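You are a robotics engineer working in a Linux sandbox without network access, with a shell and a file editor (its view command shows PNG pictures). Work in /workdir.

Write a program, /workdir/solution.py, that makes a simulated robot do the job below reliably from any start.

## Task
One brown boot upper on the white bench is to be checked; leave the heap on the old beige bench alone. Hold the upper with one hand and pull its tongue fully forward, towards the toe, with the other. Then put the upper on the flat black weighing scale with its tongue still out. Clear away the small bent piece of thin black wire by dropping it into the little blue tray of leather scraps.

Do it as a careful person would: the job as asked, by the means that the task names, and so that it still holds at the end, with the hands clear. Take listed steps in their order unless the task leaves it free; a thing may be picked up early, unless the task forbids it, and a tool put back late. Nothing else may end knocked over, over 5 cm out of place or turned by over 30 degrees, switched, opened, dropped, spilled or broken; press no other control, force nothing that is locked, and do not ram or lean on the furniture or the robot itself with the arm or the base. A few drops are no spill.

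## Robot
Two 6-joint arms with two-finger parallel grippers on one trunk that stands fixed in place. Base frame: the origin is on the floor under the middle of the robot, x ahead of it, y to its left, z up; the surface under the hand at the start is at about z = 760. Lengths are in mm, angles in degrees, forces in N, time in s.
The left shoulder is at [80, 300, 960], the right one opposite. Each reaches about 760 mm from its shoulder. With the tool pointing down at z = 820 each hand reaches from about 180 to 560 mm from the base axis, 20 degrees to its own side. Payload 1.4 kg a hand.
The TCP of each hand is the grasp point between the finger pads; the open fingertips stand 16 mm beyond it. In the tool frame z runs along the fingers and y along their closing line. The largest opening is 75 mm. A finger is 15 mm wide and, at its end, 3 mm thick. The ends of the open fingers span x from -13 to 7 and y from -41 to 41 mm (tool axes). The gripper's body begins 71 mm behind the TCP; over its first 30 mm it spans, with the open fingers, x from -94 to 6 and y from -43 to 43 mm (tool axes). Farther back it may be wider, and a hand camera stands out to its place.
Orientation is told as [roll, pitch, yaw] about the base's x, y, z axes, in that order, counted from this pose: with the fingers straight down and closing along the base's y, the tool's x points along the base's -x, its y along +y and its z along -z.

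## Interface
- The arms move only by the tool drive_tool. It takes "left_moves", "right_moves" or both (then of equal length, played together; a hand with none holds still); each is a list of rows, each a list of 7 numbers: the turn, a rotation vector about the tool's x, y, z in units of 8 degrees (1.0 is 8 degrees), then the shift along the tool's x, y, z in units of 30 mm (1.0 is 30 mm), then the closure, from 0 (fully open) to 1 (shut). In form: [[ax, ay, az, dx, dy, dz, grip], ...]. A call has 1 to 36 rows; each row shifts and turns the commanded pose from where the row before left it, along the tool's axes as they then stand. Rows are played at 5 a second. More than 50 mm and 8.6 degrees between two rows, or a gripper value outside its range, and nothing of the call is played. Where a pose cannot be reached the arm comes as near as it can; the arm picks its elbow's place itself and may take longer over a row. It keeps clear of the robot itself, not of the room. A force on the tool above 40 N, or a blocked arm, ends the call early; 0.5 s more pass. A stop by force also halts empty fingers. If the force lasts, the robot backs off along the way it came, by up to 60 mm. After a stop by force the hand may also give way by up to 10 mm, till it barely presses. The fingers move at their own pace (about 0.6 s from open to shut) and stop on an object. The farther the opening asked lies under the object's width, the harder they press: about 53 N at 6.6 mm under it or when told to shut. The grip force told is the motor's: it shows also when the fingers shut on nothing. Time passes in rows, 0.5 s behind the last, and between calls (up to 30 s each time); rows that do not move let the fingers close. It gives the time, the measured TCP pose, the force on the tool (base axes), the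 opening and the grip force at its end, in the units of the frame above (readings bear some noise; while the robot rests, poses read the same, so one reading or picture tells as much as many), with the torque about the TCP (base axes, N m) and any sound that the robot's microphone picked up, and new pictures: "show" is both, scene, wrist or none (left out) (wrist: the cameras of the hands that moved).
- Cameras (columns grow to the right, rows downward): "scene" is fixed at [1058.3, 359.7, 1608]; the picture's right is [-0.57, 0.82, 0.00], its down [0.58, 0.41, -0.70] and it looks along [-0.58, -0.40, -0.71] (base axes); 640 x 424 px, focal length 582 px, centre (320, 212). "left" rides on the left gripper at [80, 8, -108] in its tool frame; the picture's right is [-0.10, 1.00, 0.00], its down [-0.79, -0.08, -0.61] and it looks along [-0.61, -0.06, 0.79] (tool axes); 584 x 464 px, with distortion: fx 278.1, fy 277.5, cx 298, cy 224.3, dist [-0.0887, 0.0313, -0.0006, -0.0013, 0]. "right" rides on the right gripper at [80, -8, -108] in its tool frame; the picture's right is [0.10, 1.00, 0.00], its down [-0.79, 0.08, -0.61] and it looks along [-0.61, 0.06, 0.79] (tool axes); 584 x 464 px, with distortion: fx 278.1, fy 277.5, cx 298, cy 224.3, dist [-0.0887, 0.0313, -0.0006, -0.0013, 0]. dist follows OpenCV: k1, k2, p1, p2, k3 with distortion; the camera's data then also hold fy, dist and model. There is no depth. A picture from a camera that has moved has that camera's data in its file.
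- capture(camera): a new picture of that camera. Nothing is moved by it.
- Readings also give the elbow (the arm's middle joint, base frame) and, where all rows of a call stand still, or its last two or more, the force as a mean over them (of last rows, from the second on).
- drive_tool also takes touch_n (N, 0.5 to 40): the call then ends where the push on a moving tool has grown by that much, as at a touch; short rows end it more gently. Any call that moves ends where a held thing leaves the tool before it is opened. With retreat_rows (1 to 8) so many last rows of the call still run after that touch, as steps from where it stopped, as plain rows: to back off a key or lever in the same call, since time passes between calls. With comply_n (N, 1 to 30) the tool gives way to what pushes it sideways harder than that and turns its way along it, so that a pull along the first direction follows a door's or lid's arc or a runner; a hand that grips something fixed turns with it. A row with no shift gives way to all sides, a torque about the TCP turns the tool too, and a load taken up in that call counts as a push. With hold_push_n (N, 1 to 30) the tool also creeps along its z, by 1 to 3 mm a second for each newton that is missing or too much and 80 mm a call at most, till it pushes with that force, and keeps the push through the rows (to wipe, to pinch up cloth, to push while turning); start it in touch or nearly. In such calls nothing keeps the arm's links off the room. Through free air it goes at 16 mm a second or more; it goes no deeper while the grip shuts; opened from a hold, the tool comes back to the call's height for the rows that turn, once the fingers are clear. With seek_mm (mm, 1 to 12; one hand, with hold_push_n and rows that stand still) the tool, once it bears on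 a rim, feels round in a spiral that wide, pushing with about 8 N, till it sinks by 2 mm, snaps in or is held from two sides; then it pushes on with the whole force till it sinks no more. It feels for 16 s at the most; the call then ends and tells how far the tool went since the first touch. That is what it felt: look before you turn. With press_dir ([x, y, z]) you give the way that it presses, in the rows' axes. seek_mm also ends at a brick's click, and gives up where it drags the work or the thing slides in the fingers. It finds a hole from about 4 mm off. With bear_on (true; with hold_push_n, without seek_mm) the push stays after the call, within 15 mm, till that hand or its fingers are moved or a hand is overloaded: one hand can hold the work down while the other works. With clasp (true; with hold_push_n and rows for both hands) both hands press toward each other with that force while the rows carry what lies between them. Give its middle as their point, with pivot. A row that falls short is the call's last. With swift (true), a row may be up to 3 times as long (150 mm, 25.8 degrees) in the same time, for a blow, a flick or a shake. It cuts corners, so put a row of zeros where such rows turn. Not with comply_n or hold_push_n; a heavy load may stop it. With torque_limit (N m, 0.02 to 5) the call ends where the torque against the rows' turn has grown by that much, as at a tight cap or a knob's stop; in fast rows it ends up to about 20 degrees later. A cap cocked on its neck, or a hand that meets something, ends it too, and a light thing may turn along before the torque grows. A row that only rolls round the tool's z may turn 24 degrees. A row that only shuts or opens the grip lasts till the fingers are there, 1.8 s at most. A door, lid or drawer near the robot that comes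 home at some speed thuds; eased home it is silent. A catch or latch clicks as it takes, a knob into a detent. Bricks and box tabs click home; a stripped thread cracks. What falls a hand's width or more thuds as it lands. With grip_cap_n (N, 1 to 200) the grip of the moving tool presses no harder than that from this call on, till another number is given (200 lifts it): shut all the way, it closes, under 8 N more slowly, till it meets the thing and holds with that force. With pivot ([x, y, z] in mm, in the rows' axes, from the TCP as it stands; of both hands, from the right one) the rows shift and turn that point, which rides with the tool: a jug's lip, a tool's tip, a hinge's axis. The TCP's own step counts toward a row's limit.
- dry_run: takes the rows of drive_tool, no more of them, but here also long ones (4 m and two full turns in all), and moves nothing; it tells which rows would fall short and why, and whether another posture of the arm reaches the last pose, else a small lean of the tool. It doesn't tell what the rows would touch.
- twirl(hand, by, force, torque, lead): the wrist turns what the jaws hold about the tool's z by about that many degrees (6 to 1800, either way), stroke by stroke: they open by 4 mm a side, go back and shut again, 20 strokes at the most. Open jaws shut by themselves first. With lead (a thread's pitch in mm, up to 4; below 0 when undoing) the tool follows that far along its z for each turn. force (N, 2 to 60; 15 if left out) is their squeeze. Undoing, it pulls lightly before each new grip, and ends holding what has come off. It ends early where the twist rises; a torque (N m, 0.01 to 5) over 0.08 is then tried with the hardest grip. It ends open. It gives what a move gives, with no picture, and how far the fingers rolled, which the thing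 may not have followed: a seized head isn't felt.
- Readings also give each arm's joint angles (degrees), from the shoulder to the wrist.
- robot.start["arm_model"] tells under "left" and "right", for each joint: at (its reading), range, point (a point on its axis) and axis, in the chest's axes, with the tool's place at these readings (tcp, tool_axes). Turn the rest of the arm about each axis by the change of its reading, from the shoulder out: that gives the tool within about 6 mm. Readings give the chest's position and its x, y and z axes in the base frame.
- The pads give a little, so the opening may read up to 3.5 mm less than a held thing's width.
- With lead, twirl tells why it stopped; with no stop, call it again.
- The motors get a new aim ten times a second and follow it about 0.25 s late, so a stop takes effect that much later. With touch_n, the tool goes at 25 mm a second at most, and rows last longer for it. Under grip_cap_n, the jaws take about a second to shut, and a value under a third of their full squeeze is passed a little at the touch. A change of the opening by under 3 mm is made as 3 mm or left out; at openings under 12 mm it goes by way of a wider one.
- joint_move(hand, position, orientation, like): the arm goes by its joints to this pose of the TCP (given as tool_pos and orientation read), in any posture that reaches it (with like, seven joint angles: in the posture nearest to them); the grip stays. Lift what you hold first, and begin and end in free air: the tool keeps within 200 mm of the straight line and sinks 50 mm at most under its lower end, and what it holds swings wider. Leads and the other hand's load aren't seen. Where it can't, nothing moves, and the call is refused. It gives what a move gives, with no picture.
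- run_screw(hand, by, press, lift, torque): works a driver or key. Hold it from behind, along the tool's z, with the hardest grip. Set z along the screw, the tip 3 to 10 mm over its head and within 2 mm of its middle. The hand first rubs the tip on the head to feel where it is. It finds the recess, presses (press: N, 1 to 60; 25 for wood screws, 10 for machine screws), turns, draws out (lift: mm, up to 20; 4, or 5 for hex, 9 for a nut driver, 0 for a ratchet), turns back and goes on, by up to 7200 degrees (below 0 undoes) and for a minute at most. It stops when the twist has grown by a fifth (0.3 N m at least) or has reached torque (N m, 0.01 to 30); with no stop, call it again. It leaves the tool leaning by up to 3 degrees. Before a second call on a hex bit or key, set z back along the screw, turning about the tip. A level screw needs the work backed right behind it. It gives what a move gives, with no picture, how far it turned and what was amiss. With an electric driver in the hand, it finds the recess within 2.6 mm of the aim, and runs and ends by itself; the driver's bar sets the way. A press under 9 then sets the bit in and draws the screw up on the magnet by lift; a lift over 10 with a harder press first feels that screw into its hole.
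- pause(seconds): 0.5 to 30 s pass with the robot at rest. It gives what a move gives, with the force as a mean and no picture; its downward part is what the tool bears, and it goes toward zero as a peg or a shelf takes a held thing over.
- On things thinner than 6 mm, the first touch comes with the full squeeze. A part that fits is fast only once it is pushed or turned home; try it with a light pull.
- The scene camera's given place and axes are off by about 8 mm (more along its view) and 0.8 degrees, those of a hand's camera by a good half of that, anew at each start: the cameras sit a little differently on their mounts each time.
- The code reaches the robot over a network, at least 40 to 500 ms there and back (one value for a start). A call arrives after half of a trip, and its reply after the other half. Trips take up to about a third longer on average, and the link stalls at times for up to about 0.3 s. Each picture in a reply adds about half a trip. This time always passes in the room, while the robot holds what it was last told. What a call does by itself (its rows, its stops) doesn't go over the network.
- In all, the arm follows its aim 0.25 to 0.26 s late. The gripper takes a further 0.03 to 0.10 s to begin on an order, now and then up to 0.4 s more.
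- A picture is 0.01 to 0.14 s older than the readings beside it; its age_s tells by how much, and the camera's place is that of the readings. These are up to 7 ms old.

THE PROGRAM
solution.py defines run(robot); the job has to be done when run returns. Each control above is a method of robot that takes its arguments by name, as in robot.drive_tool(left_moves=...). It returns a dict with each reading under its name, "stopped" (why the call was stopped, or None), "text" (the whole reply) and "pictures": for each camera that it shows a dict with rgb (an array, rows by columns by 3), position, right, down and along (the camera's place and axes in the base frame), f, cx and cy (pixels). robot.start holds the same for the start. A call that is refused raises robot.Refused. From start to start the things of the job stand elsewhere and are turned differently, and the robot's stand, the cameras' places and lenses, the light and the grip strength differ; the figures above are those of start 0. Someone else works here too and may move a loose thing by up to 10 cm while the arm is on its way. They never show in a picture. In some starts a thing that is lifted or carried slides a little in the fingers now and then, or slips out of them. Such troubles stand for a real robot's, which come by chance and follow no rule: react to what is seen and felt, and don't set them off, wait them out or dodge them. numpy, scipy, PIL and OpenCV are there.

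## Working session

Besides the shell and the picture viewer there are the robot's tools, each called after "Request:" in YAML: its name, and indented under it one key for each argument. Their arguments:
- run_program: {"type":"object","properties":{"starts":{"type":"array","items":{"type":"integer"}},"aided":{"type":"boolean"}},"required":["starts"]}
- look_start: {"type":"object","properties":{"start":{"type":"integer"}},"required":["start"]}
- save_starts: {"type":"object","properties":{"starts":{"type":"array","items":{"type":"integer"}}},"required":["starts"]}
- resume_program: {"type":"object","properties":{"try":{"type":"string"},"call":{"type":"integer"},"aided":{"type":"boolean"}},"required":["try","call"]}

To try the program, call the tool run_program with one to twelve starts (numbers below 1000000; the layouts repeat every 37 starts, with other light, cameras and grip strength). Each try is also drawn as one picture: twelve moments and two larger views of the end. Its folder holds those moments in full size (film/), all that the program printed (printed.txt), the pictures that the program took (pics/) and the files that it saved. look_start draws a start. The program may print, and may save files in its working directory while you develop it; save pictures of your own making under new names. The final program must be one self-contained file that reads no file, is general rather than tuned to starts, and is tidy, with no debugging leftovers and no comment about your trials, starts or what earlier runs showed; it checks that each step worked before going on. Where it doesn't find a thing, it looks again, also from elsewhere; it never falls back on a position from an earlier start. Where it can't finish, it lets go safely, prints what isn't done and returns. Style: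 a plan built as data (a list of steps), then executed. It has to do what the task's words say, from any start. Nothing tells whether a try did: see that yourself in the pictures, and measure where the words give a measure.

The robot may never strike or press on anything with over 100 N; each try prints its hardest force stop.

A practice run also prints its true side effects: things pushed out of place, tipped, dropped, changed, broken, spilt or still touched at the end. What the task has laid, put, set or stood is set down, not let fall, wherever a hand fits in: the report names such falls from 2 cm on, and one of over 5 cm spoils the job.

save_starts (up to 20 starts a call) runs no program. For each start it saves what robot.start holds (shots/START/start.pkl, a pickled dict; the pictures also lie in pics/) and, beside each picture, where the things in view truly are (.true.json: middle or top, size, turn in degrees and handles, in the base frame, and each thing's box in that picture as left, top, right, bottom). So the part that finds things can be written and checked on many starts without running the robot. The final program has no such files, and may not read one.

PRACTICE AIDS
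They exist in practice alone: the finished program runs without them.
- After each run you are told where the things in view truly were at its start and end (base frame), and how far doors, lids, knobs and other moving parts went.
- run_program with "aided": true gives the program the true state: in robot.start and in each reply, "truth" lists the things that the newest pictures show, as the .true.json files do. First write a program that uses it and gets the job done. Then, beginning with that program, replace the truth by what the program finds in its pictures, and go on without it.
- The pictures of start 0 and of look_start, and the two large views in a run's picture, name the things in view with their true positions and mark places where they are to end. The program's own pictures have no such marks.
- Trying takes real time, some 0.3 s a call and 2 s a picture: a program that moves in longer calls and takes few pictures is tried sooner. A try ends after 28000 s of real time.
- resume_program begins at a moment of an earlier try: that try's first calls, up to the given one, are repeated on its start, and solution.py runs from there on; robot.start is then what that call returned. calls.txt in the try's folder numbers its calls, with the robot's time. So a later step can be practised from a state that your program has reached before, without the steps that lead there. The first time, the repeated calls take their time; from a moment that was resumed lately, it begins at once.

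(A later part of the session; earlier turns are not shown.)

```bash
cd /workdir; cat src/a_geometry.py src/b_shapes.py
```

```text
"""Check one boot upper, put it on the scale and clear the bent wire away.

The left hand holds the upper by its side wall while the right hand swings the tongue forward.
Things are found by fitting their known shapes to the pictures, and every grasp is aimed with
the camera of the hand that makes it. The job is the list PLAN at the end of this file.

Lengths are in mm, angles in degrees. A pose is a 4 x 4 matrix, in the base frame if nothing
else is said. Most geometry functions also take stacks of arguments.
"""
import copy
from collections import namedtuple
from contextlib import contextmanager
from functools import lru_cache

import cv2
import numpy as np
from scipy import ndimage
from scipy.interpolate import CubicSpline
from scipy.optimize import least_squares
from scipy.spatial import cKDTree
from scipy.spatial.transform import Rotation

# ----------------------------------------------------------------------------------------------
# Geometry
# ----------------------------------------------------------------------------------------------

BENCH = 760.0
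FINGERS_DOWN = np.diag([-1.0, 1.0, -1.0])
MIRROR = np.diag([1.0, -1.0, 1.0, 1.0])
inv = np.linalg.inv


def norm(v):
    return np.linalg.norm(v, axis=-1)


def unit(v):
    return v / (norm(v)[..., None] + 1e-9)


def ramp(x, low, high):
    return np.clip((x - low) / (high - low), 0, 1)


def wrap(angle):
    return (angle + 180) % 360 - 180


def vector(*parts):
    return np.stack(np.broadcast_arrays(*parts), -1).astype(float)


def spin(turn):
    """The rotation matrix of a rotation vector."""
    turn = np.asarray(turn, float)
    flat = Rotation.from_rotvec(np.radians(turn.reshape(-1, 3))).as_matrix()
    return flat.reshape(turn.shape + (3,))


def turn_of(rotation):
    return np.degrees(Rotation.from_matrix(rotation).as_rotvec())


def rot(axis, angle):
    return spin(np.multiply.outer(angle, np.eye(3)["xyz".index(axis)]))


def pose(rotation, position):
    result = np.zeros(np.broadcast_shapes(rotation.shape[:-2], np.shape(position)[:-1]) + (4, 4))
    result[..., :3, :3], result[..., :3, 3], result[..., 3, 3] = rotation, position, 1
    return result


def planar(x, y, yaw, z=BENCH):
    return pose(rot("z", yaw), vector(x, y, z))


def yaw_of(frame):
    return np.degrees(np.arctan2(frame[..., 1, 0], frame[..., 0, 0]))


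def about(point, rotation, shift=0):
    """The motion that turns about a point and then shifts."""
    return pose(rotation, point - rotation @ point + shift)


def place(frame, points):
    return points @ np.swapaxes(frame[..., :3, :3], -1, -2) + frame[..., None, :3, 3]


def shifted(frame, shift):
    return pose(frame[..., :3, :3], frame[..., :3, 3] + shift)


def raised(frame, height):
    return shifted(frame, vector(0, 0, height))


def backed(tool, distance):
    return shifted(tool, -distance * tool[..., :3, 2])


def biased(tool, bias):
    """A pose shifted by the first three numbers of a bias and turned on the spot by the others."""
    return pose(spin(bias[3:]) @ tool[..., :3, :3], tool[..., :3, 3] + bias[:3])


def aim(heading, tilt, roll=0):
    """Fingers tilted from straight down towards a heading, then rolled about themselves."""
    return rot("z", heading) @ rot("y", -tilt) @ rot("z", roll) @ FINGERS_DOWN


def gap(a, b):
    """The distance and the angle between two poses."""
    return norm(a[:3, 3] - b[:3, 3]), norm(turn_of(a[:3, :3].T @ b[:3, :3]))


def between(a, b, count):
    """So many equal steps from pose a to pose b."""
    share = np.arange(1, count + 1)[:, None] / count
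    step = inv(a) @ b
    return a @ pose(spin(share * turn_of(step[:3, :3])), share * step[:3, 3])


def grid(*axes):
    return [a.ravel() for a in np.meshgrid(*axes, indexing="ij")]


def box(x, y, z):
    return vector(*grid(x, y, z))


# ----------------------------------------------------------------------------------------------
# The arms
# ----------------------------------------------------------------------------------------------

SIDE = {"left": 1, "right": -1}
UPPER_ARM, FOREARM, WRIST_LINK, ELBOW_STRAIGHT = 264.0, 252.2, 74.0, 13.8
STEADY_SPAN = UPPER_ARM + FOREARM - 15  # farther out, the arm sags and wobbles
WRIST = np.array([-44.0, 0.0, -166.3])  # in the tool frame
JOINT_LOW = np.array([-148, -88, 0, -88, 2, -118])
JOINT_HIGH = np.array([173, 118, 175, 88, 178, 118])
FULL_OPENING = 75.0
PALM = box((-94, 8), (-50, 50), (-101, -73))
CAMERA_BODY = box((68, 110), (-26, 26), (-140, -100))
BEAM_EDGE = np.array([145.0, np.inf, 820.0])  # the front and top of the beam that bears the arms


def finger(width, side):
    """The corners of one finger in the tool frame."""
    tip, root = box((-4, 5), (0, 3), (16,)), box((-90, 7), (0, 24), (-71, -61))
    return (np.r_[tip, root] + [0, width / 2, 0]) * [1, side, 1]


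def arm_base(hand):
    return np.array([60.0, 300.0 * SIDE[hand], 960.0])


def wrist_for(hand, tool):
    """For a tool pose: the arm's heading, the wrist's angles, and where the forearm has to end."""
    wrist = tool[..., :3, :3] @ WRIST + tool[..., :3, 3] - arm_base(hand)
    heading = np.degrees(np.arctan2(wrist[..., 1], wrist[..., 0]))
    m = rot("z", -heading) @ tool[..., :3, :3] @ FINGERS_DOWN
    pitch = np.arctan2(m[..., 0, 2], m[..., 2, 2])
    lean = -np.arcsin(np.clip(m[..., 1, 2], -1, 1))
    roll = np.arctan2(m[..., 1, 0], m[..., 1, 1])
    out = norm(wrist[..., :2]) - 20 + WRIST_LINK * np.sin(pitch)
    up = wrist[..., 2] + WRIST_LINK * np.cos(pitch)
    return heading, *np.degrees([pitch, lean, roll]), out, up


def joints_for(hand, tool):
    """The joint angles for a tool pose, and how many degrees of margin they leave."""
    heading, pitch, lean, roll, out, up = wrist_for(hand, tool)
    side, span = SIDE[hand], np.hypot(out, up)
    cosine = (span**2 - UPPER_ARM**2 - FOREARM**2) / (2 * UPPER_ARM * FOREARM)
    bend = np.arccos(np.clip(cosine, -1, 1))
    inner = np.arctan2(FOREARM * np.sin(bend), UPPER_ARM + FOREARM * np.cos(bend))
    shoulder, elbow = np.degrees(np.arctan2(out, up) - inner), np.degrees(bend) + ELBOW_STRAIGHT
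    flex = pitch - shoulder - elbow + 180
    joints = vector(-side * heading, shoulder, elbow, flex, 90 + side * lean, side * roll)
    margin = np.minimum(joints - JOINT_LOW, JOINT_HIGH - joints).min(-1)
    return joints, np.minimum(margin, (STEADY_SPAN - span) / 4)


def tool_at(hand, joints):
    """The tool pose for joint angles."""
    side = SIDE[hand]
    swing, shoulder, elbow, flex, lean, roll = np.moveaxis(joints, -1, 0)
    heading, pitch = rot("z", -side * swing), rot("y", flex + shoulder + elbow - 180)
    links = (UPPER_ARM * rot("y", shoulder) + FOREARM * rot("y", shoulder + elbow - ELBOW_STRAIGHT)
             - WRIST_LINK * pitch)[..., 2] + [20, 0, 0]
    wrist = arm_base(hand) + (heading @ links[..., None])[..., 0]
    turn = heading @ pitch @ rot("x", side * (lean - 90)) @ rot("z", side * roll) @ FINGERS_DOWN
    return pose(turn, wrist - turn @ WRIST)


def comfortable(hand, tool, slack=40):
    """A pose, moved in or out till the arm is neither stretched nor has the camera at its base."""
    heading, *_, out, up = wrist_for(hand, tool)
    too_far = np.maximum(out - np.sqrt(np.maximum((STEADY_SPAN - slack)**2 - up**2, 0)), 0)
    camera = (place(tool, CAMERA_BODY).mean(-2) - arm_base(hand)) * [1, 1, 0]
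    too_near = np.maximum(105 - norm(camera), 0)
    return shifted(tool, unit(camera) * too_near[..., None]
                   - rot("z", heading)[..., 0] * too_far[..., None])


def ease(hand, *tools):
    """The least margin, of joints and from the beam, over some poses: below 0 is too little."""
    def margin(tool):
        over_beam = norm(np.maximum(place(tool, CAMERA_BODY).mean(-2) - BEAM_EDGE, 0))
        return np.minimum(joints_for(hand, tool)[1], (over_beam - 50) / 1.5)

    return np.min([margin(tool) for tool in tools], axis=0)


def read_tool(readings, hand):
    turn = Rotation.from_euler("xyz", readings[hand + "_orientation"], degrees=True).as_matrix()
    return pose(turn @ FINGERS_DOWN, readings[hand + "_tool_pos"])


def arm_hulls(readings, hand, with_links):
    """Convex clouds of points that together enclose a hand and, if asked for, its arm."""
    tool, width = read_tool(readings, hand), readings[hand + "_width"]
    hulls = [place(tool, part) for part in (finger(width, 1), finger(width, -1), PALM)]
    if with_links:
        ball = unit(box((-1, 0, 1), (-1, 0, 1), (-1, 0, 1)))
        wrist, elbow = place(tool, WRIST[None]), readings[hand + "_elbow"]
        hulls += [np.r_[arm_base(hand) + 70 * ball, elbow + 60 * ball],
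                  np.r_[elbow + 60 * ball, wrist + 85 * ball],
                  np.r_[wrist + 60 * ball, hulls[-1]],
                  np.r_[wrist + 15 * ball, place(tool, CAMERA_BODY)]]
    return hulls


# ----------------------------------------------------------------------------------------------
# The shapes of the things, each in its own frame with the origin on the surface it stands on
# ----------------------------------------------------------------------------------------------

LIGHT, DARK, BROWN, BLUE, GLOSSY, MIXED = range(6)
Mesh = namedtuple("Mesh", "quads colours")

# The upper, toe towards +x: six rings of 24 points from the welt up to the opening.
BOOT_RINGS = """
    137,7,31 130,30,30 110,48,25 81,52,21 49,52,18 17,50,18 -16,46,19 -49,42,18
    -77,43,18 -102,42,20 -122,35,19 -137,20,18 -142,0,19 -136,-21,19 -121,-36,21 -101,-43,20
    -77,-46,17 -50,-45,14 -18,-45,14 15,-49,14 47,-52,15 80,-48,18 109,-38,21 128,-16,27
    120,5,40 119,26,40 101,45,35 73,51,31 44,51,30 14,50,34 -17,46,40 -48,43,42
    -75,44,40 -100,44,38 -122,35,36 -134,19,36 -139,0,37 -135,-19,36 -121,-34,37 -100,-43,38
    -76,-47,40 -49,-46,40 -19,-46,36 11,-49,31 41,-52,28 70,-50,29 97,-37,34 118,-15,39
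    112,4,48 106,23,47 87,38,44 64,45,42 37,44,45 10,47,53 -17,45,61 -44,43,65
    -71,42,61 -97,39,55 -120,32,53 -132,18,53 -137,1,54 -133,-17,54 -120,-31,53 -99,-41,56
    -73,-45,61 -46,-44,64 -19,-45,60 8,-46,51 34,-48,45 60,-47,43 82,-33,45 101,-14,47
    91,2,50 86,17,48 72,29,48 52,38,52 30,38,58 6,39,67 -18,40,80 -42,42,88
    -69,38,84 -96,35,76 -118,29,71 -129,16,70 -138,1,74 -131,-14,73 -119,-28,74 -97,-36,77
    -71,-40,84 -44,-42,88 -19,-40,80 4,-41,67 27,-40,58 49,-41,55 68,-28,51 83,-12,49
    73,0,52 69,13,53 57,22,54 40,29,60 21,35,71 1,35,83 -18,37,101 -41,37,113
    -68,35,109 -95,32,98 -115,25,90 -127,14,90 -134,0,93 -129,-13,95 -118,-26,95 -97,-33,99
    -70,-35,108 -43,-39,112 -20,-36,101 0,-35,84 20,-36,72 39,-33,64 56,-24,57 67,-11,53
    55,-1,60 52,10,60 42,19,64 28,25,71 11,27,82 -6,29,99 -21,30,124 -41,32,138
    -67,32,133 -92,30,115 -110,22,107 -123,12,109 -128,-1,111 -126,-14,111 -114,-23,109 -96,-29,116
    -70,-31,130 -43,-33,134 -21,-32,121 -4,-29,98 13,-27,84 30,-25,73 44,-20,64 52,-12,61
"""
# Its black panels, as outlines in the cells of its mesh (round, up).
BOOT_PANELS = (
    "0,0 0,9 14,9 21,1 27,0",
    "143,0 143,9 129,8 122,2 101,1 101,0",
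    "32,0 42,0 45,6 51,8 59,10 65,16 68,16 71,20 70,22 55,23 55,27 89,27 85,23 74,22 73,19 83,11"
    " 89,9 95,9 99,6 101,0",
    "45,6 36,15 32,21 32,24 28,27 33,27 33,23 35,21 35,19 42,13 51,8",
    "95,9 101,12 108,18 112,27 115,27 107,14 99,6",
)
# Its tongue when upright: six rows of five points from the root to the tip.
TONGUE_ROWS = """
    47,-19,59 49,-11,60 50,-2,60 49,8,59 46,19,56
    20,-27,68 26,-15,73 28,-1,74 27,13,72 21,27,67
    -6,-36,89 7,-19,92 12,-1,93 9,17,92 -3,34,89
    -22,-44,115 -4,-22,115 2,0,115 -4,21,116 -19,39,116
    -29,-49,144 -10,-23,144 -4,1,143 -10,24,145 -28,45,145
    -24,-41,166 -12,-19,171 -8,1,169 -11,22,172 -23,42,167
"""
TONGUE_ROOT = np.array([40.6, 0.0, 62.0])
TONGUE_TRAVEL = 75.0
SCALE_HEIGHT, TRAY_HEIGHT = 18.0, 35.0
# The corners of the wire, and the directions in which it can face the bench.
WIRE_CORNERS = "-29,-20,-5 -26,0,-9 -7,5,6 15,9,14 22,2,-9 24,-16,-5"
WIRE_RESTS = ((0, 0, -1), (-0.04, 0.95, -0.3), (0.05, -0.6, 0.8), (-0.32, -0.13, 0.94),
              (0.96, 0.16, 0.24))


def table(text):
    return np.array([point.split(",") for point in text.split()], float)


def hinge(angle):
    """The tongue's pose in the boot's frame."""
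    return about(TONGUE_ROOT, rot("y", angle))


def smooth(points, count, axis, closed=False):
    """So many equal steps of a spline through a net of points."""
    if closed:
        points = np.concatenate([points, points.take([0], axis)], axis)
    knots = np.linspace(0, count, points.shape[axis])
    spline = CubicSpline(knots, points, axis, "periodic" if closed else "natural")
    return spline(np.arange(count + 1))


def skin(net, colours):
    """The mesh over a net of points."""
    quads = np.stack([net[:-1, :-1], net[:-1, 1:], net[1:, 1:], net[1:, :-1]], 2)
    return Mesh(quads.reshape(-1, 4, 3), np.broadcast_to(colours, quads.shape[:2]).ravel())


def merged(meshes):
    return Mesh(*map(np.concatenate, zip(*meshes)))


def outline(length, width, radius, height):
    """A closed, rounded rectangle."""
    corners = []
    for k, (sx, sy) in enumerate(((1, 1), (-1, 1), (-1, -1), (1, -1))):
        centre = [sx * (length / 2 - radius), sy * (width / 2 - radius), height]
        corners.append(centre + radius * rot("z", 90 * k + np.arange(0, 91, 30))[..., 0])
    sides = [np.linspace(a[-1], b[0], 7)[1:-1] for a, b in zip(corners, np.roll(corners, -1, 0))]
    parts = [part for pair in zip(corners, sides) for part in pair]
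    return np.concatenate([*parts, corners[0][:1]])


def boot_meshes():
    net = smooth(smooth(table(BOOT_RINGS).reshape(6, 24, 3), 28, 0), 144, 1, closed=True)
    inside = [net[-1] * [1, k, 1] - [0, 0, depth] for k, depth in ((0.85, 0), (0.7, 12), (0, 25))]
    colours = np.full((31, 144), BROWN, np.uint8)
    colours[28:] = DARK
    for panel in BOOT_PANELS:
        cv2.fillPoly(colours, [table(panel).astype(np.int32)], DARK)
    body = skin(np.concatenate([net, inside]), colours)

    net = smooth(smooth(table(TONGUE_ROWS).reshape(6, 5, 3), 24, 0), 18, 1)
    padding = np.zeros_like(net)
    padding[1:-1, 1:-1] = 3.5 * unit(np.cross(*np.gradient(net, axis=(1, 0))))[1:-1, 1:-1]
    front, back = np.full((24, 18), BROWN), np.full((24, 18), DARK)
    front[16:, 5:12], back[:4] = DARK, MIXED
    return body, merged([skin(net + padding, front), skin((net - padding)[:, ::-1], back)])


def scale_mesh():
    top = [outline(220 * k, 170 * k, 16 * k, SCALE_HEIGHT) for k in np.linspace(1, 0, 8)]
    foot = [outline(220, 180, 16, 1), outline(220, 170, 16, 13)]  # with the shadow of its rim
    return skin(np.array(foot + top), GLOSSY)


def tray_mesh():
    rings = ((88, 118, 10, 0), (89, 119, 10, 18), (90, 120, 11, 35), (85, 115, 9, 35),
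             (84, 114, 8, 18), (84, 114, 8, 3), (70, 104, 6, 3), (35, 52, 3, 3), (0, 0, 0, 3))
    colours = np.array([BLUE] * 6 + [MIXED] * 2)[:, None]
    return skin(np.array([outline(*ring) for ring in rings]), colours)


def halo(length, width, height):
    """The band of bare bench that is seen round a thing."""
    return skin(np.array([outline(length + k, width + k, 20, height) for k in (70, 45, 20)]), LIGHT)


def wire_points(rest):
    """Points along the wire, lying in one of its ways, with its middle over the origin."""
    corners = table(WIRE_CORNERS)
    corners = Rotation.align_vectors([(0, 0, -1)], [rest])[0].apply(corners)
    corners[:, 2] += 1.5 - corners[:, 2].min()
    return np.concatenate([np.linspace(a, b, 9)[1:] for a, b in zip(corners, corners[1:])])
```

```bash
cd /workdir; cat src/c_vision.py
```

```text
# ----------------------------------------------------------------------------------------------
# Seeing
#
# A guess about a thing is ten numbers: its x, y and yaw, the angle of its tongue if it has one,
# and the bias of the hand that looks at it (a shift, then a turn about the TCP).
# ----------------------------------------------------------------------------------------------

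WORK_AREA = np.array([[280, -420], [950, 420]])
# What a pixel's being light, dark, brown, blue or dim says for each colour of a mesh.
EVIDENCE = np.array([[0, -0.5, -0.5, -1, -0.5],
                     [-1, 0.6, 0, -1, 0],
                     [-1, 0, 1, -1, 0],
                     [-1, -0.5, 0, 1, 0],
                     [-0.3, -0.3, -1, -1, 1],
                     [-0.2, 0, 1.5, 0.3, 0]], np.float32)
# The ways in which a hand's camera may sit off its given place, and what it sees of a finger.
MOUNT_ERRORS = box(np.arange(-11, 12), np.arange(-11, 12), np.arange(-14, 15, 2))
FINGER_OUTLINE = "-29,0,-19 -17.4,0,1 3,0,17 5,3,17 6,5.4,1 6,9.6,-19"
Sight = namedtuple("Sight", "thing guess quality")


def in_work_area(points):
    return ((points[..., :2] > WORK_AREA[0]) & (points[..., :2] < WORK_AREA[1])).all(-1)


def sample(image, pixels):
    """Interpolated values of an image at a 2-d array of pixels; zero outside it."""
    return cv2.remap(image, np.clip(pixels, -9, 9999).astype(np.float32), None, cv2.INTER_LINEAR)


class View:
    """One picture, sorted into colours, with the robot's own parts masked."""

    def __init__(self, picture, camera, readings, white=None, mount_error=(0, 0, 0)):
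        self.name = camera
        self.given = pose(np.c_[picture["right"], picture["down"], picture["along"]],
                          picture["position"])
        self.frame = self.given @ pose(np.eye(3), mount_error)
        self.focal = np.array([picture["f"], picture.get("fy", picture["f"])], np.float32)
        self.centre = np.array([picture["cx"], picture["cy"]], np.float32)
        self.lens = np.array(picture.get("dist", np.zeros(5)), np.float32)
        self.tool = read_tool(readings, camera) if camera in SIDE else self.frame
        self.width, self.pivot = readings.get(camera + "_width"), self.tool[:3, 3]
        self.size = picture["rgb"].shape[:2]
        self.blurred = {}
        robot = np.any([self.silhouette(hull, 4 if hand == camera else 12) for hand in SIDE
                        for hull in arm_hulls(readings, hand, with_links=hand != camera)], axis=0)
        self.white = self.bench_colour(picture["rgb"], robot) if white is None else white
        self.rgb = cv2.GaussianBlur(picture["rgb"].astype(np.float32), (0, 0), 0.6) / self.white
        red, blue = self.rgb[..., 0], self.rgb[..., 2]
        warmth = (red - blue) / (red + blue + 0.06)
        brown, blue = ramp(warmth, 0.07, 0.2), ramp(-warmth, 0.15, 0.27)
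        grey, level = 1 - brown - blue, self.rgb.mean(2)
        dark, dim = grey * ramp(level, 0.46, 0.3), grey * ramp(level, 0.92, 0.35)
        self.free = (~robot | (grey < 0.1)).astype(np.float32)
        self.colours = np.dstack([grey - dark, dark, brown, blue, dim]) * self.free[..., None]

    def silhouette(self, cloud, slack):
        """The mask of a convex cloud of points, grown by some slack."""
        cloud = (cloud[:, None] + slack * np.r_[np.eye(3), -np.eye(3)]).reshape(-1, 3)
        points, mask = place(inv(self.frame), cloud), np.zeros(self.size, np.uint8)
        if points[:, 2].max() > 20:
            cv2.fillConvexPoly(mask, cv2.convexHull(self.pixels(points).astype(np.int32)), 1)
        return mask > 0

    def without(self, cloud):
        """The same view with something else masked too."""
        view, kept = copy.copy(self), ~self.silhouette(cloud, 8)
        view.free, view.colours, view.blurred = self.free * kept, self.colours * kept[..., None], {}
        return view

    def bench_colour(self, rgb, robot):
        """The colour of the lit bench, in a picture that shows much of it."""
        rows, columns = grid(*(np.arange(0, n, 6) for n in self.size))
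        bench = in_work_area(self.on_level(vector(columns, rows), BENCH)) & ~robot[rows, columns]
        values = rgb[rows, columns][bench if bench.sum() > 50 else slice(None)].astype(np.float32)
        values = values[np.argsort(values.sum(1))]
        return np.median(values[int(0.7 * len(values)):int(0.95 * len(values))], 0) + 1

    def camera(self, bias):
        return about(self.pivot, spin(bias[..., 3:]), bias[..., :3]) @ self.frame

    def pixels(self, points):
        """Where points of the camera's frame show."""
        flat = points[..., :2] / np.maximum(points[..., 2:], 10)
        r2 = np.minimum(flat[..., :1]**2 + flat[..., 1:]**2, 3)
        return flat * (1 + r2 * (self.lens[0] + r2 * self.lens[1])) * self.focal + self.centre

    def rays(self, pixels):
        """The points at depth 1 of the camera's frame that show at these pixels."""
        flat = (pixels - self.centre) / self.focal
        for _ in range(6):
            flat = flat + (pixels - self.pixels(np.c_[flat, np.ones(len(flat))] * 100)) / self.focal
        return np.c_[flat, np.ones(len(flat))]

    def on_level(self, pixels, height):
        rays, eye = self.rays(pixels) @ self.frame[:3, :3].T, self.frame[:3, 3]
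        return eye + rays * (height - eye[2]) / np.minimum(rays[:, 2:], -1e-3)

    def finger_votes(self):
        """For each of MOUNT_ERRORS, how well the open fingers' outline then fits the picture."""
        corners = table(FINGER_OUTLINE) + [0, self.width / 2, 0]
        line = np.concatenate([np.linspace(a, b, 6)[:-1] for a, b in zip(corners, corners[1:])])
        points = place(inv(self.given) @ self.tool, np.array([line, line[::-1] * [1, -1, 1]]))
        out = (unit(np.gradient(self.pixels(points), axis=1))[..., ::-1] * [2, -2]).reshape(-1, 2)
        pixels, level = self.pixels(points.reshape(-1, 3) - MOUNT_ERRORS[:, None]), self.rgb.mean(2)
        step = sample(level, pixels + out) - sample(level, pixels - out)
        return np.sqrt(np.minimum(np.maximum(step, -0.3 * step), 0.4)).mean(1)

    def clutter(self):
        """The places of the work area where something other than bare bench shows."""
        reddish = self.rgb[..., 0] - self.rgb[..., 1] > 0.1
        rows, columns = np.nonzero((self.free > 0) & (reddish | (self.colours[..., LIGHT] < 0.2)))
        spots = self.on_level(vector(columns, rows), BENCH)[:, :2]
        return np.unique(spots[in_work_area(spots)].round(-1), axis=0)

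    def map(self, name, blur):
        """The evidence for a mesh colour, or for thin dark lines, blurred by so many pixels."""
        blur = 2**np.round(np.log2(max(blur, 0.5)))
        if (name, blur) not in self.blurred:
            image = self.lines() if name == "lines" else self.colours @ EVIDENCE[name]
            self.blurred[name, blur] = cv2.GaussianBlur(image, (0, 0), blur)
        return self.blurred[name, blur]

    def lines(self):
        """How much darker each pixel is than the bare bench on both sides, a wire's width away."""
        if "lines" not in self.blurred:
            size = 3 + 2 * round(2.2 * self.focal[0] / max(1.2 * (self.frame[2, 3] - BENCH), 150))
            ground = cv2.morphologyEx(self.rgb, cv2.MORPH_CLOSE, np.ones((size, size)))
            level = ground.mean(2) + 0.01
            darker = (1 - (self.rgb + 0.01) / (ground + 0.01)).min(2)
            darker -= cv2.morphologyEx(darker, cv2.MORPH_OPEN, np.ones((size - 1, size - 1)))
            bare = (level > 0.3) & (np.ptp(ground, axis=2) < 0.2 * level) & (self.free > 0)
            bare = cv2.morphologyEx(bare.astype(np.uint8), cv2.MORPH_OPEN, np.ones((15, 15)))
            thin = np.maximum(darker - 0.03, 0) * cv2.erode(bare, np.ones((3, 3)))
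            self.blurred["lines"] = thin / (0.5 + 14 * cv2.GaussianBlur(thin, (0, 0), 1.5 * size))
        return self.blurred["lines"]


class Solid:
    """A thing that is known by its coloured surface."""

    size, leaders, rounds = 200, 6, 7

    def __init__(self, meshes, colour, height, period, around=None):
        self.meshes, self.colour, self.height, self.period = meshes, colour, height, period
        self.patches = []
        for part, mesh in [*enumerate(meshes), *([(0, around)] if around else [])]:
            stride = 1 + 4 * (len(mesh.quads) > 500) + 6 * (len(mesh.quads) > 2000)
            quads, colours = mesh.quads[::stride], mesh.colours[::stride]
            areas = stride * np.cross(quads[:, 2] - quads[:, 0], quads[:, 3] - quads[:, 1]) / 2
            self.patches += [(part, c, quads[colours == c].mean(1), areas[colours == c])
                             for c in np.unique(colours)]

    def parts(self, view, guess, level):
        """The poses of its parts in the camera's frame."""
        x, y, yaw, angle = np.moveaxis(guess[..., :4], -1, 0)
        body = inv(view.camera(guess[..., 4:])) @ planar(x, y, yaw, level)
        return [body] + [body @ hinge(angle) for _ in self.meshes[1:]]

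    def hints(self, view):
        return view.colours[..., self.colour] > 0.7

    def score(self, view, guesses, level, blur):
        """The evidence inside its silhouette, in square pixels, for each guess."""
        total, parts = 0, self.parts(view, guesses, level)
        for part, colour, centres, areas in self.patches:
            eye = inv(parts[part])[:, :3, 3]
            facing = np.maximum(eye @ areas.T - (centres * areas).sum(1), 0).astype(np.float32)
            points = place(parts[part].astype(np.float32), centres.astype(np.float32))
            weight = facing * (points[..., 2] > 30) / np.einsum("ijk,ijk->ij", points, points)**1.5
            total = total + (weight * sample(view.map(colour, blur), view.pixels(points))).sum(1)
        return total * view.focal[0]**2

    def edges(self, view, parts):
        """The visible colour borders: pixels, normals, colours inside and outside, 3-d points."""
        quads = np.concatenate([place(p, mesh.quads) for p, mesh in zip(parts, self.meshes)])
        centres = quads.mean(1)
        normals = np.cross(quads[:, 2] - quads[:, 0], quads[:, 3] - quads[:, 1])
        drawn = ((normals * centres).sum(1) < 0) & (norm(quads[..., :2]) < 2 * quads[..., 2]).all(1)
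        order = np.flatnonzero(drawn)[np.argsort(-norm(centres[drawn]))]
        faces = np.full((2 * view.size[0], 2 * view.size[1]), -1, np.int32)
        for index, corners in zip(order.tolist(), (32 * view.pixels(quads[order]) + 8).astype("i")):
            cv2.fillConvexPoly(faces, corners, index, 8, 4)
        colour = np.append(merged(self.meshes).colours, -1).astype(np.int8)
        depth = np.append(centres[:, 2], np.inf)

        found = [np.zeros((0, 7))]
        for inner in set(colour.tolist()) & {DARK, BROWN, BLUE, GLOSSY}:
            region = (colour[faces] == inner).astype(np.uint8)
            for line in cv2.findContours(region, cv2.RETR_LIST, cv2.CHAIN_APPROX_NONE)[0]:
                if len(line) < 20:
                    continue
                line = ndimage.gaussian_filter1d(line[:, 0].astype(float), 4, 0, mode="wrap")
                out = unit(np.roll(line, -4, 0) - np.roll(line, 4, 0))[::6, ::-1] * [-1, 1]
                across = line[::6] + np.multiply.outer([-5, -3, 3, 5], out)
                face = ndimage.map_coordinates(faces, across.T[::-1], order=0, cval=-1).T
                outer = colour[face[2]]
                sides = vector(inner, inner, outer, outer)
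                clean = (colour[face] == sides.T).all(0) & (outer < inner)
                front = np.where(depth[face[1]] <= depth[face[2]], face[1], face[2])
                found.append(np.c_[line[::6] / 2 - 0.25, out, sides[:, 1:3], front][clean])
        found = np.concatenate(found)
        found = found[::len(found) // 700 + 1]
        inner, outer, face = found[:, 4:].astype(int).T
        points = view.rays(found[:, :2]) * depth[face, None]
        return found[:, :2], found[:, 2:4], inner, outer, points, face >= len(self.meshes[0].quads)

    @staticmethod
    def match(view, pixels, normals, inner, outer, reach):
        """For each border: how far along its normal it lies in the picture, and how clearly."""
        steps, each = np.arange(-reach - 3, reach + 4), np.arange(len(pixels))
        track = pixels[:, None] + steps[:, None] * normals[:, None]
        colours, free = sample(view.colours, track), sample(view.free, track) > 0.99
        inside = colours[each, :, inner] * free
        outside = np.where(outer[:, None] < 0, 1 - inside, colours[each, :, outer]) * free
        window = np.array([0.25, 0.35, 0.4, 0, 0, 0, 0])
        clear = ndimage.correlate1d(inside, window) * ndimage.correlate1d(outside, window[::-1])
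        best = 3 + np.argmax((clear * (1 - 0.35 * abs(steps) / reach))[:, 3:-3], 1)
        near = each[:, None], best[:, None] + np.arange(-2, 3)
        share = (inside[near] / (inside[near] + outside[near] + 1e-3)).sum(1)
        offset = steps[best] + np.clip(share - 2.5, -1.5, 1.5)
        return offset, clear[each, best], free[:, reach:reach + 7].all(1)

    def refine(self, view, guess, level, prior, doubt):
        """Pull its borders onto the picture's. The quality is the share that comes to match."""
        for reach in (18, 10, 5, 3):
            parts = self.parts(view, guess, level)
            pixels, normals, inner, outer, points, hinged = self.edges(view, parts)
            if len(pixels) < 20:
                return Sight(self, guess, 0.0)
            offset, clear, free = self.match(view, pixels, normals, inner, outer, reach)
            trust = clear * (clear > 0.25) * free
            probes = self.parts(view, guess + 0.05 * np.eye(10), level)
            moved = np.where(hinged[:, None], place(probes[-1] @ inv(parts[-1]), points),
                             place(probes[0] @ inv(parts[0]), points))
            slope = ((view.pixels(moved) - view.pixels(points)) * normals).sum(2).T / 0.05
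            step = np.zeros(10)
            for tolerance in np.geomspace(0.7 * reach, max(1, reach / 5), 6):
                miss = slope @ step - offset
                weight = trust / (1 + (miss / tolerance)**2)**2 / max(2, tolerance)**2 / 2
                stiffness = slope.T @ (slope * weight[:, None]) + np.diag(doubt**-2.0)
                pull = slope.T @ (weight * miss) + (guess + step - prior) / doubt**2
                step -= np.linalg.solve(stiffness, pull)
            guess = guess + step
        matched = (abs(slope @ step - offset) < 2) & (trust > 0)
        return Sight(self, guess, matched.sum() / (free.sum() + 20))


class Wire:
    """The bent wire, lying in one of its ways: known as a thin dark line."""

    size, leaders, rounds, height, period = 60, 18, 10, 10.0, 360

    def __init__(self, rest):
        self.points = wire_points(rest)
        self.middle, self.along = self.points[19], unit(self.points[23] - self.points[11])

    @staticmethod
    def hints(view):
        return (view.lines() > 0.08) & (view.map(LIGHT, 8) > -0.2)

    def track(self, view, guesses, level):
        x, y, yaw = guesses[:, :3].T
        frames = inv(view.camera(guesses[:, 4:])) @ planar(x, y, yaw, level)
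        return view.pixels(place(frames, self.points))

    def score(self, view, guesses, level, blur):
        """How dark its five stretches are, the palest counting most."""
        dark = np.sqrt(sample(view.map("lines", blur), self.track(view, guesses, level)))
        return dark.mean(1) + dark.reshape(-1, 5, 8).mean(2).min(1)

    def refine(self, view, guess, level, prior, doubt):
        """The quality is the share of it that is dark, times the share of the dark it covers."""
        track = self.track(view, guess[None], level)
        dark = sample(view.map("lines", 0), track)[0]
        line = cv2.polylines(np.zeros(view.size, np.uint8), track.round().astype("i"), False, 1)
        distance = cv2.distanceTransform(1 - line, cv2.DIST_L2, 3)
        energy = view.map("lines", 0)**2
        nearby = energy[distance < 4 + line.sum() / 7].sum() + 1e-3
        shown = ramp(dark, 0.02, max(0.12, 0.6 * np.median(dark))).mean()
        return Sight(self, guess, shown * energy[distance < 2.5].sum() / nearby)

    def sharpen(self, view, sight, level, prior, doubt):
        """Make it cover the dark line to both its ends, which settles how far off it lies."""
        track = self.track(view, sight.guess[None], level)[0]
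        dark = np.argwhere(view.lines() > 0.06)[:, ::-1]
        dark = dark[cKDTree(track).query(dark)[0] < 3 + norm(np.diff(track, axis=0)).sum() / 10]
        if len(dark) < 10:
            return sight
        weights = view.lines()[dark[:, 1], dark[:, 0]]
        weights, line = np.sqrt(weights * len(track) / weights.sum()), cKDTree(dark)

        def misses(change):
            guess = sight.guess + change * np.minimum(doubt, 5)
            track = self.track(view, guess[None], level)[0]
            dense = cKDTree(np.linspace(track[:-1], track[1:], 5).reshape(-1, 2))
            return np.r_[weights * dense.query(dark)[0] / 1.5, line.query(track)[0] / 1.5,
                         (guess - prior) / doubt]

        change = least_squares(misses, np.zeros(10), loss="soft_l1", f_scale=2, max_nfev=25).x
        return sight._replace(guess=sight.guess + change * np.minimum(doubt, 5))


SHAPES = {
    "boot": [Solid(boot_meshes(), BROWN, 75.0, 360)],
    "scale": [Solid([scale_mesh()], GLOSSY, SCALE_HEIGHT, 180, halo(220, 180, SCALE_HEIGHT))],
    "tray": [Solid([tray_mesh()], BLUE, 20.0, 180, halo(90, 120, TRAY_HEIGHT))],
    "wire": [Wire(rest) for rest in WIRE_RESTS],
}


def best_fit(view, thing, starts, level, prior, doubt, chance):
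    """Climb from the most promising of many first guesses and return the best sight."""
    eye = view.frame[:3, 3]
    distance = np.hypot(np.median(norm(starts[:, :2] - eye[:2])), eye[2] - level)
    grain = thing.size / 200 * view.focal[0] / distance

    def rate(guesses, blur):
        score = thing.score(view, guesses, level, blur * grain)
        return score - 0.004 * abs(score).max() * (((guesses - prior) / doubt)**2).sum(1)

    def shortlist(guesses, blur, count):
        guesses, chosen = guesses[np.argsort(-rate(guesses, blur))], []
        while len(guesses) and len(chosen) < count:
            chosen.append(guesses[0])
            apart = guesses - guesses[0]
            turned = abs((apart[:, 2] + 35) % thing.period - 35) > 35
            guesses = guesses[(norm(apart[:, :2]) > 35) | turned]
        return np.array(chosen)

    leaders = shortlist(starts, 10, thing.leaders)
    steps = np.minimum(doubt, [thing.size / 10, thing.size / 10, 12, 12, 8, 8, 8, 2.5, 2.5, 2.5])
    spread = np.tile(np.diag(steps), (len(leaders), 1, 1))
    for blur in np.geomspace(8, 2, thing.rounds):
        noise = chance.standard_normal((len(leaders), 120, len(spread[0])))
        tries = leaders[:, None] + noise @ spread
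        scores = rate(tries.reshape(-1, 10), blur).reshape(len(leaders), -1)
        elite = np.take_along_axis(tries, np.argsort(-scores)[:, :16, None], 1)
        change = np.concatenate([0.21 * (elite - leaders[:, None]), 0.5 * spread], 1)
        leaders, spread = elite.mean(1), np.linalg.qr(change, mode="r")
    finalists = shortlist(leaders, 2, thing.leaders // 2)
    return max((thing.refine(view, guess, level, prior, doubt) for guess in finalists),
               key=lambda sight: sight.quality)


def search(view, name, level, prior, doubt, anywhere, chance):
    """The likely sights of a thing, near the prior guess or anywhere in the work area."""
    sights = [Sight(None, prior, 0.0)]
    for thing in SHAPES[name]:
        count = 500 * thing.leaders
        starts = prior + doubt * chance.standard_normal((count, 10)) * chance.random((count, 1))
        if anywhere:
            spots = view.on_level(np.argwhere(thing.hints(view))[:, ::-1], level + thing.height)
            spots = np.unique(spots[in_work_area(spots), :2].round(-1), axis=0)
            if not len(spots):
                continue
            starts = np.tile(prior, (2 * count, 1))
            starts[:, :2] = chance.choice(spots, 2 * count) + chance.normal(0, 8, (2 * count, 2))
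            starts[:, 2] = chance.uniform(-180, 180, 2 * count)
        else:
            sights.append(thing.refine(view, prior, level, prior, doubt))
        sights.append(best_fit(view, thing, starts, level, prior, doubt, chance))
    return sights
```

```bash
cd /workdir; cat src/d_planning.py src/e_moving.py
```

```text
# ----------------------------------------------------------------------------------------------
# Choosing grips and places
# ----------------------------------------------------------------------------------------------


class Grip:
    """A hand, and its tool's pose in the frame of what it takes."""

    def __init__(self, hand, tool):
        self.hand, self.tool = hand, tool


Obstacle = namedtuple("Obstacle", "points height risk")  # the risk of the upper passing over it
Move = namedtuple("Move", "grip path cost")  # the path is the poses of the upper

WALL_LEAN = rot("x", 6)
# The left side wall from behind: this leaves the tongue free and reaches the scale.
HOLDS = [Grip("left", pose(WALL_LEAN @ aim(5, tilt), [-72, 32.5, 115])) for tilt in (58, 62, 54)]
# Either side wall with either hand, only to turn the upper.
TURNS = [Grip(hand, flip @ pose(WALL_LEAN @ aim(5, tilt, roll), [x, y, 115]) @ flip)
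         for hand in SIDE for flip in (np.eye(4), MIRROR)
         for tilt, roll, x, y in ((25, 0, -72, 32), (38, 0, -72, 32), (50, 0, -72, 32),
                                  (62, 0, -72, 32), (0, 180, -72, 32), (-18, 180, -72, 31),
                                  (-31, 180, -79, 29))]
# The tongue from its right edge.
PULLS = [Grip("right", pose(aim(75, tilt), [-8, -15, 152])) for tilt in (70, 62, 78)]
# Shut fingertips on the root of the tongue: drawn back, they catch in the upper's throat.
THROAT = planar(55, 0, 0, 0)
HOOKS = [Grip(hand, backed(pose(aim(heading, tilt), [40, 0, 70]), 16))
         for tilt in (48, 55) for heading in (180, 160, 200, 140, 220) for hand in SIDE]
# Where the upper may be stood on the bench.
SPOTS = planar(*grid(np.arange(400, 661, 20), np.arange(-160, 161, 20), np.arange(-180, 180, 10)))
# How far a carry may stray from the straight way, in x, y and yaw.
DETOURS = box((0, -40, 40, 80, 120), (0, -120, -80, -40, 30), (0, -50, -25, 25))
PARKED = {hand: pose(aim(0, 10), [280, 340 * side, 1010]) for hand, side in SIDE.items()}
# Where the right hand looks from; the left hand looks from the mirrored poses.
LOOKOUTS = [pose(aim(heading, tilt), position) for heading, tilt, position in (
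    (10, 25, [320, -170, 1030]), (30, 10, [400, -20, 1040]), (0, 35, [500, -230, 1020]))]

FINGERTIP, PINCH_POINT = np.array([4.0, 0.0, 17.0]), np.array([-3.0, 0.0, 3.0])
HAND_BULK = np.r_[PALM, CAMERA_BODY, box((-60, 6), (-45, 45), (-40,))]
STAND_OFF, TRAVEL_HEIGHT, LIFT = 75.0, BENCH + 215, 30.0
TURN_ON_SCALE = -20.0  # keeps the heel off the tare button and the toe off the counter


def hover(hand, tool):
    """Where a hand waits before it goes in to this pose: above the upper, looking down at it."""
    tool = backed(tool, 110)
    fingers, position = tool[..., :3, 2], tool[..., :3, 3]
    too_level = np.maximum(np.degrees(np.arccos(np.clip(-fingers[..., 2:], -1, 1))) - 52, 0)
    dip = spin(too_level * unit(np.cross(fingers, [0, 0, -1])))
    return comfortable(hand, pose(dip @ tool[..., :3, :3],
                                  np.maximum(position, [-np.inf, -np.inf, TRAVEL_HEIGHT])))


def strain(margin):
    """The cost of a joint margin."""
    return np.where(margin < 2, np.inf, (np.maximum(15 - margin, 0) / 8)**2)


def grip_cost(grip, boot):
    tool = boot @ grip.tool
    on_the_way = ease(grip.hand, backed(tool, STAND_OFF), hover(grip.hand, tool))
    return strain(np.minimum(ease(grip.hand, tool, raised(tool, LIFT)), on_the_way + 4))


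@lru_cache(maxsize=None)
def spot_grip_cost(grip):
    return grip_cost(grip, SPOTS)


def pull_cost(grip, boot):
    swing = [boot @ hinge(angle) @ grip.tool for angle in (0, 40, TONGUE_TRAVEL + 6)]
    on_the_way = ease(grip.hand, hover(grip.hand, swing[0]), hover(grip.hand, swing[-1]))
    return strain(np.minimum(ease(grip.hand, *swing), on_the_way + 4))


def cheapest(options, cost):
    """The option that costs least, the earlier ones preferred; None if none will do."""
    costs = [cost(option) + 0.1 * rank for rank, option in enumerate(options)]
    return options[np.argmin(costs)] if np.isfinite(costs).any() else None


def clearance(points, boots):
    """The distance from the nearest of some points on the bench to each footprint of the upper."""
    if not len(points):
        return np.full(boots.shape[:-2], np.inf)
    spine = place(boots, box(np.linspace(-92, 90, 7), (0,), (0,)))[..., :2]
    return cKDTree(points[:, :2]).query(spine)[0].min(-1) - 57


def crowding(boots, obstacles, clutter):
    """The cost of the upper standing so, near the other things or on anything else."""
    room = clearance(np.concatenate([o.points for o in obstacles]), boots)
    cost = np.where(room < 10, np.inf, (np.maximum(50 - room, 0) / 15)**2)
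    return cost + 5 * ramp(clearance(clutter, boots), 70, -10)**2


def working_cost(boots):
    """The cost of pulling the tongue of an upper that stands so."""
    return np.min([pull_cost(grip, boots) for grip in PULLS], axis=0)


def carry_path(grip, start, end, obstacles, detours):
    """The upper's poses as it is carried low to its end pose, round things or else over them."""
    share, turn = np.linspace(0, 1, 17), wrap(yaw_of(end) - yaw_of(start))
    swings = np.array([turn, turn - 360 * np.sign(turn)])[:, None, None]
    bulges = detours[:, None] * np.sin(np.pi * share)[:, None]
    first, last = start @ grip.tool, end @ grip.tool
    tools = pose(rot("z", share * swings + bulges[..., 2]) @ first[:3, :3],
                 first[:3, 3] + share[:, None] * (last - first)[:3, 3] + bulges * [1, 1, 0])
    boots = tools.reshape(-1, len(share), 4, 4) @ inv(grip.tool)
    floor, costs = 0, (np.tile(norm(detours), 2) + np.repeat(abs(swings), len(detours))) / 80
    for obstacle in obstacles:
        room = clearance(obstacle.points, boots)
        over = room < np.clip(room[0, [0, -1]].min() - 3, 5, 20)
        floor = np.maximum(floor, obstacle.height * over)
        costs += obstacle.risk * over.sum(1)
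    boots[..., 2, 3] = BENCH + LIFT + ndimage.maximum_filter1d(floor, 3)
    margins = ease(grip.hand, boots[:, 2:] @ grip.tool)
    costs += (np.maximum(10 - margins, 0)**2).mean(1) / 8 + 100 * (margins < 1).any(1)
    return np.r_[boots[np.argmin(costs), 1:], [end]]


def best_move(grips, grip_costs, boot, spot_costs, obstacles):
    """The cheapest way to carry the upper to one of SPOTS, or None."""
    way = norm(SPOTS[:, :2, 3] - boot[:2, 3]) / 200 + abs(wrap(yaw_of(SPOTS) - yaw_of(boot))) / 120
    costs = np.array([cost + spot_grip_cost(grip) + spot_costs + way
                      for grip, cost in zip(grips, grip_costs)])
    for g, s in zip(*np.unravel_index(np.argsort(costs, axis=None)[:300], costs.shape)):
        if np.isfinite(costs[g, s]):
            path = carry_path(grips[g], boot, SPOTS[s], obstacles, DETOURS[:1])
            if ease(grips[g].hand, path[2:] @ grips[g].tool).min() > 1:
                return Move(grips[g], path, costs[g, s])
    return None


def turning_costs(obstacles, clutter):
    """What is left to do if the upper is turned onto each of SPOTS, for the left hand to hold."""
    standing = crowding(SPOTS, obstacles, clutter)
    once = standing + spot_grip_cost(HOLDS[0]) + np.minimum(working_cost(SPOTS), 2)
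    again = np.min([cost + (cost + once).min() for cost in map(spot_grip_cost, TURNS)], axis=0)
    return np.minimum(once, standing + 5 + again)


def best_turn(grips, boot, spot_costs, obstacles):
    costs = [grip_cost(grip, boot) for grip in grips]
    if not np.isfinite(costs).any():
        return None
    return best_move(grips, costs, boot, spot_costs, obstacles)


def tow_paths(boot):
    """The upper's poses along straight pulls at its throat, as it swings in behind the hand."""
    askew, length = grid(np.arange(-40, 41, 10), np.arange(40, 421, 20))
    way = np.linspace(0, 1, 9) * length[:, None]
    lag = 2 * np.arctan(np.tan(np.radians(askew[:, None]) / 2) * np.exp(-way / 175))
    pulls = boot @ THROAT @ planar(0, 0, askew[:, None], 0)
    return pulls @ planar(way, 0, -np.degrees(lag), 0) @ inv(THROAT)


def best_tow(hooks, boot, spot_costs, obstacles, clutter):
    """The cheapest way to draw the upper to where a hand can turn it, or None."""
    paths = tow_paths(boot)
    paths = paths[paths[:, -1, 0, 3] > SPOTS[:, 0, 3].min() - 10]
    if not (hooks and len(paths)):
        return None
    short = paths[:, -1] @ planar(-15, 0, 0, 0)
    hook_costs = np.array([grip_cost(hook, boot) + strain(ease(hook.hand, paths @ hook.tool).min(1))
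                           + 0.02 * rank for rank, hook in enumerate(hooks)])
    costs = (hook_costs.min(0) + np.minimum(crowding(paths[:, 2:], obstacles, clutter).max(1), 30)
             + norm(paths[:, -1, :2, 3] - boot[:2, 3]) / 200)
    grasping = np.min([grip_cost(grip, short) for grip in TURNS], axis=0)
    moves = []
    for k in np.argsort(costs + grasping)[:12]:
        turn = np.isfinite(costs[k]) and best_turn(TURNS, short[k], spot_costs, obstacles)
        if turn:
            hook = hooks[np.argmin(hook_costs[:, k])]
            moves.append(Move(hook, paths[k], 2 + costs[k] + turn.cost))
    return min(moves, key=lambda move: move.cost, default=None)


def scrape(tools, obstacles):
    """The cost of the hand's bulk coming close to the bench or to things on it."""
    bulk = place(tools, HAND_BULK)
    room = bulk[..., 2] - BENCH
    for obstacle in obstacles:
        beside = cKDTree(obstacle.points[:, :2]).query(bulk[..., :2])[0] - 10
        room = np.minimum(room, np.maximum(beside, bulk[..., 2] - BENCH - obstacle.height))
    return (np.maximum(25 - room.min(-1), 0) / 8)**2


def pinch_at(rotation, point):
    """The tool's pose with its pinch point over a point and its fingertip at that height."""
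    offset = rotation @ PINCH_POINT
    offset[..., 2] = (rotation @ FINGERTIP)[..., 2]
    return pose(rotation, point - offset)


def best_wire_grip(wire, shape, obstacles, bias):
    """The right hand's grip across the middle of the wire, or None."""
    heading, tilt, roll = grid(range(-90, 121, 10), range(0, 51, 10), range(-90, 91, 10))
    tools = pinch_at(aim(heading, tilt, roll), place(wire, shape.middle[None] * [1, 1, 0])[0])
    closing = tools[:, :3, 1] @ wire[:3, :3]
    askew = np.degrees(np.arcsin(abs(closing @ shape.along)))
    slope = np.degrees(np.arcsin(abs(closing[:, 2]))) / (3 + shape.middle[2] / 3)
    costs = (strain(ease("right", biased(tools, -bias), hover("right", tools)))
             + scrape(tools, obstacles) + (askew / 12)**2 + slope**2 + ((tilt - 15) / 25)**2)
    return Grip("right", inv(wire) @ tools[np.argmin(costs)]) if np.isfinite(costs.min()) else None


def heading_to(point):
    out = point - arm_base("right")
    return np.degrees(np.arctan2(out[1], out[0]))


def tray_lookout(tray):
    """Where the right hand has the tray in the middle of its picture."""
    tilt, distance = grid(np.arange(35, 61, 5), np.arange(120, 251, 20))
    turns = aim(heading_to(tray[:3, 3]), tilt)
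    tools = pose(turns, tray[:3, 3] + [0, 0, TRAY_HEIGHT + 15] - distance[:, None] * turns[..., 2])
    return tools[np.argmin(strain(ease("right", tools)) + distance / 50 + tilt / 100)]


def best_drop(tray, obstacles, bias):
    """The right tool's pose in the tray's frame to let the wire go low over it, or None."""
    heading = heading_to(tray[:3, 3])
    tilt, short, height = grid(np.arange(30, 86, 5), np.arange(0, 31, 6), np.arange(42, 110, 6))
    points = tray[:3, 3] + vector(-short, 0, height) @ rot("z", heading).T
    tools = pinch_at(aim(heading, tilt), points)
    costs = (strain(ease("right", biased(tools, -bias)) + 5) + scrape(tools, obstacles)
             + (short / 12)**2 + (height / 40)**2 + tilt / 100)
    return Grip("right", inv(tray) @ tools[np.argmin(costs)]) if np.isfinite(costs.min()) else None
# ----------------------------------------------------------------------------------------------
# Moving
# ----------------------------------------------------------------------------------------------

ROWS_A_CALL, ROW_SHIFT, ROW_TURN = 36, 30.0, 8.0
FULL_SQUEEZE = 200


class Setback(Exception):
    """Something went otherwise than planned: the job lets go, looks again and goes on."""


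@contextmanager
def tolerating(activity):
    try:
        yield
    except Setback as trouble:
        print(f"Setback in {activity}: {trouble}.")


def apart(a, b):
    """One measure of how far two poses differ, a degree counting as 1.5 mm."""
    distance, angle = gap(a, b)
    return max(distance, 1.5 * angle)


class Arms:
    """Both arms. Their poses are the readings, corrected by the bias that their cameras show."""

    def __init__(self, robot):
        self.robot, self.readings = robot, robot.start
        self.bias = {hand: np.zeros(6) for hand in SIDE}
        self.closure = {hand: 0.0 for hand in SIDE}

    def tool(self, hand):
        return biased(read_tool(self.readings, hand), self.bias[hand])

    def as_read(self, hand, tool):
        return biased(tool, -self.bias[hand])

    def width(self, hand):
        return self.readings[hand + "_width"]

    def call(self, control, **arguments):
        try:
            self.readings = control(**arguments)
        except self.robot.Refused as refusal:
            raise Setback(f"a move was refused ({refusal})") from refusal
        if self.readings["stopped"]:
            raise Setback(f"a move was stopped ({self.readings['stopped']})")

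    def play(self, hand, rows, **options):
        """Play rows of six numbers, with the fingers as they were last set."""
        rows = [[*map(float, row), self.closure[hand]] for row in rows]
        for first in range(0, len(rows), ROWS_A_CALL):
            moves = {hand + "_moves": rows[first:first + ROWS_A_CALL]}
            self.call(self.robot.drive_tool, **moves, **options)

    def follow(self, hand, tools, pace):
        """Lead a hand through some poses, at so many mm a row."""
        poses = [read_tool(self.readings, hand)]
        for tool in self.as_read(hand, np.array(tools)):
            distance, angle = gap(poses[-1], tool)
            poses.extend(between(poses[-1], tool, 1 + int(max(distance, 5 * angle) / pace)))
        steps = inv(poses[:-1]) @ np.array(poses[1:])
        self.play(hand, np.c_[turn_of(steps[:, :3, :3]) / ROW_TURN, steps[:, :3, 3] / ROW_SHIFT])

    def settle(self, hand, goal, pace=15, within=3):
        """Go straight to a pose, and make up for what the soft joints leave undone."""
        for attempt in range(5):
            self.follow(hand, [goal], pace)
            miss = apart(self.tool(hand), goal)
            if miss < within or (attempt > 0 and miss > 25):
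                break
        if miss > within + 10:
            raise Setback(f"the {hand} hand did not get to its place")

    def travel(self, hand, goal):
        """Go by the joints, in a low arch, from one high pose to another."""
        ends = self.as_read(hand, np.array([self.tool(hand), goal]))
        ends[1] = comfortable(hand, ends[1])
        if apart(*ends) < 15:
            return
        first, last = joints_for(hand, ends)[0]
        share = np.linspace(0, 1, 9)[1:]
        arch = min(40, gap(*ends)[0] / 5) * np.sin(np.pi * share)
        path = raised(tool_at(hand, first + share[:, None] * (last - first)), arch)
        path = biased(comfortable(hand, path), self.bias[hand])
        self.follow(hand, path, 35)
        self.settle(hand, path[-1], within=8)

    def set_width(self, hand, width, squeeze=FULL_SQUEEZE):
        self.closure[hand] = 1 - width / FULL_OPENING
        self.play(hand, np.zeros((3, 6)), grip_cap_n=squeeze)

    def touch_down(self, hand):
        """Sink till the hand, or what it holds, bears lightly on what is below."""
        down = -self.tool(hand)[2, :3]
        for _ in range(4):
            height = self.tool(hand)[2, 3]
            self.play(hand, np.zeros((8, 6)), hold_push_n=3, press_dir=down.tolist())
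            if height - self.tool(hand)[2, 3] < 12:
                return
        raise Setback(f"the {hand} hand felt nothing below it")

    def feel_bench(self, hand):
        """Rest the fingertips on the bench, which tells their true height."""
        self.touch_down(hand)
        fingers = np.r_[finger(self.width(hand), 1), finger(self.width(hand), -1)]
        self.bias[hand][2] += BENCH - place(self.tool(hand), fingers)[:, 2].min()

    def withdraw(self, hand):
        """Back out along the fingers, then rise above everything."""
        for _ in range(2):
            tool = self.tool(hand)
            if tool[2, 3] < TRAVEL_HEIGHT - 25:
                halfway = comfortable(hand, backed(tool, STAND_OFF), slack=0)
                self.follow(hand, [halfway, hover(hand, tool)], 15)

    def park(self, hand):
        self.withdraw(hand)
        try:
            self.travel(hand, PARKED[hand])
        except Setback:
            self.follow(hand, [raised(self.tool(hand), 50)], 15)
            joints = np.insert(joints_for(hand, PARKED[hand])[0], 2, 0)
            angles = Rotation.from_matrix(PARKED[hand][:3, :3] @ FINGERS_DOWN).as_euler("xyz", True)
            self.call(self.robot.joint_move, hand=hand, position=PARKED[hand][:3, 3].tolist(),
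                      orientation=angles.tolist(), like=joints.tolist())
```

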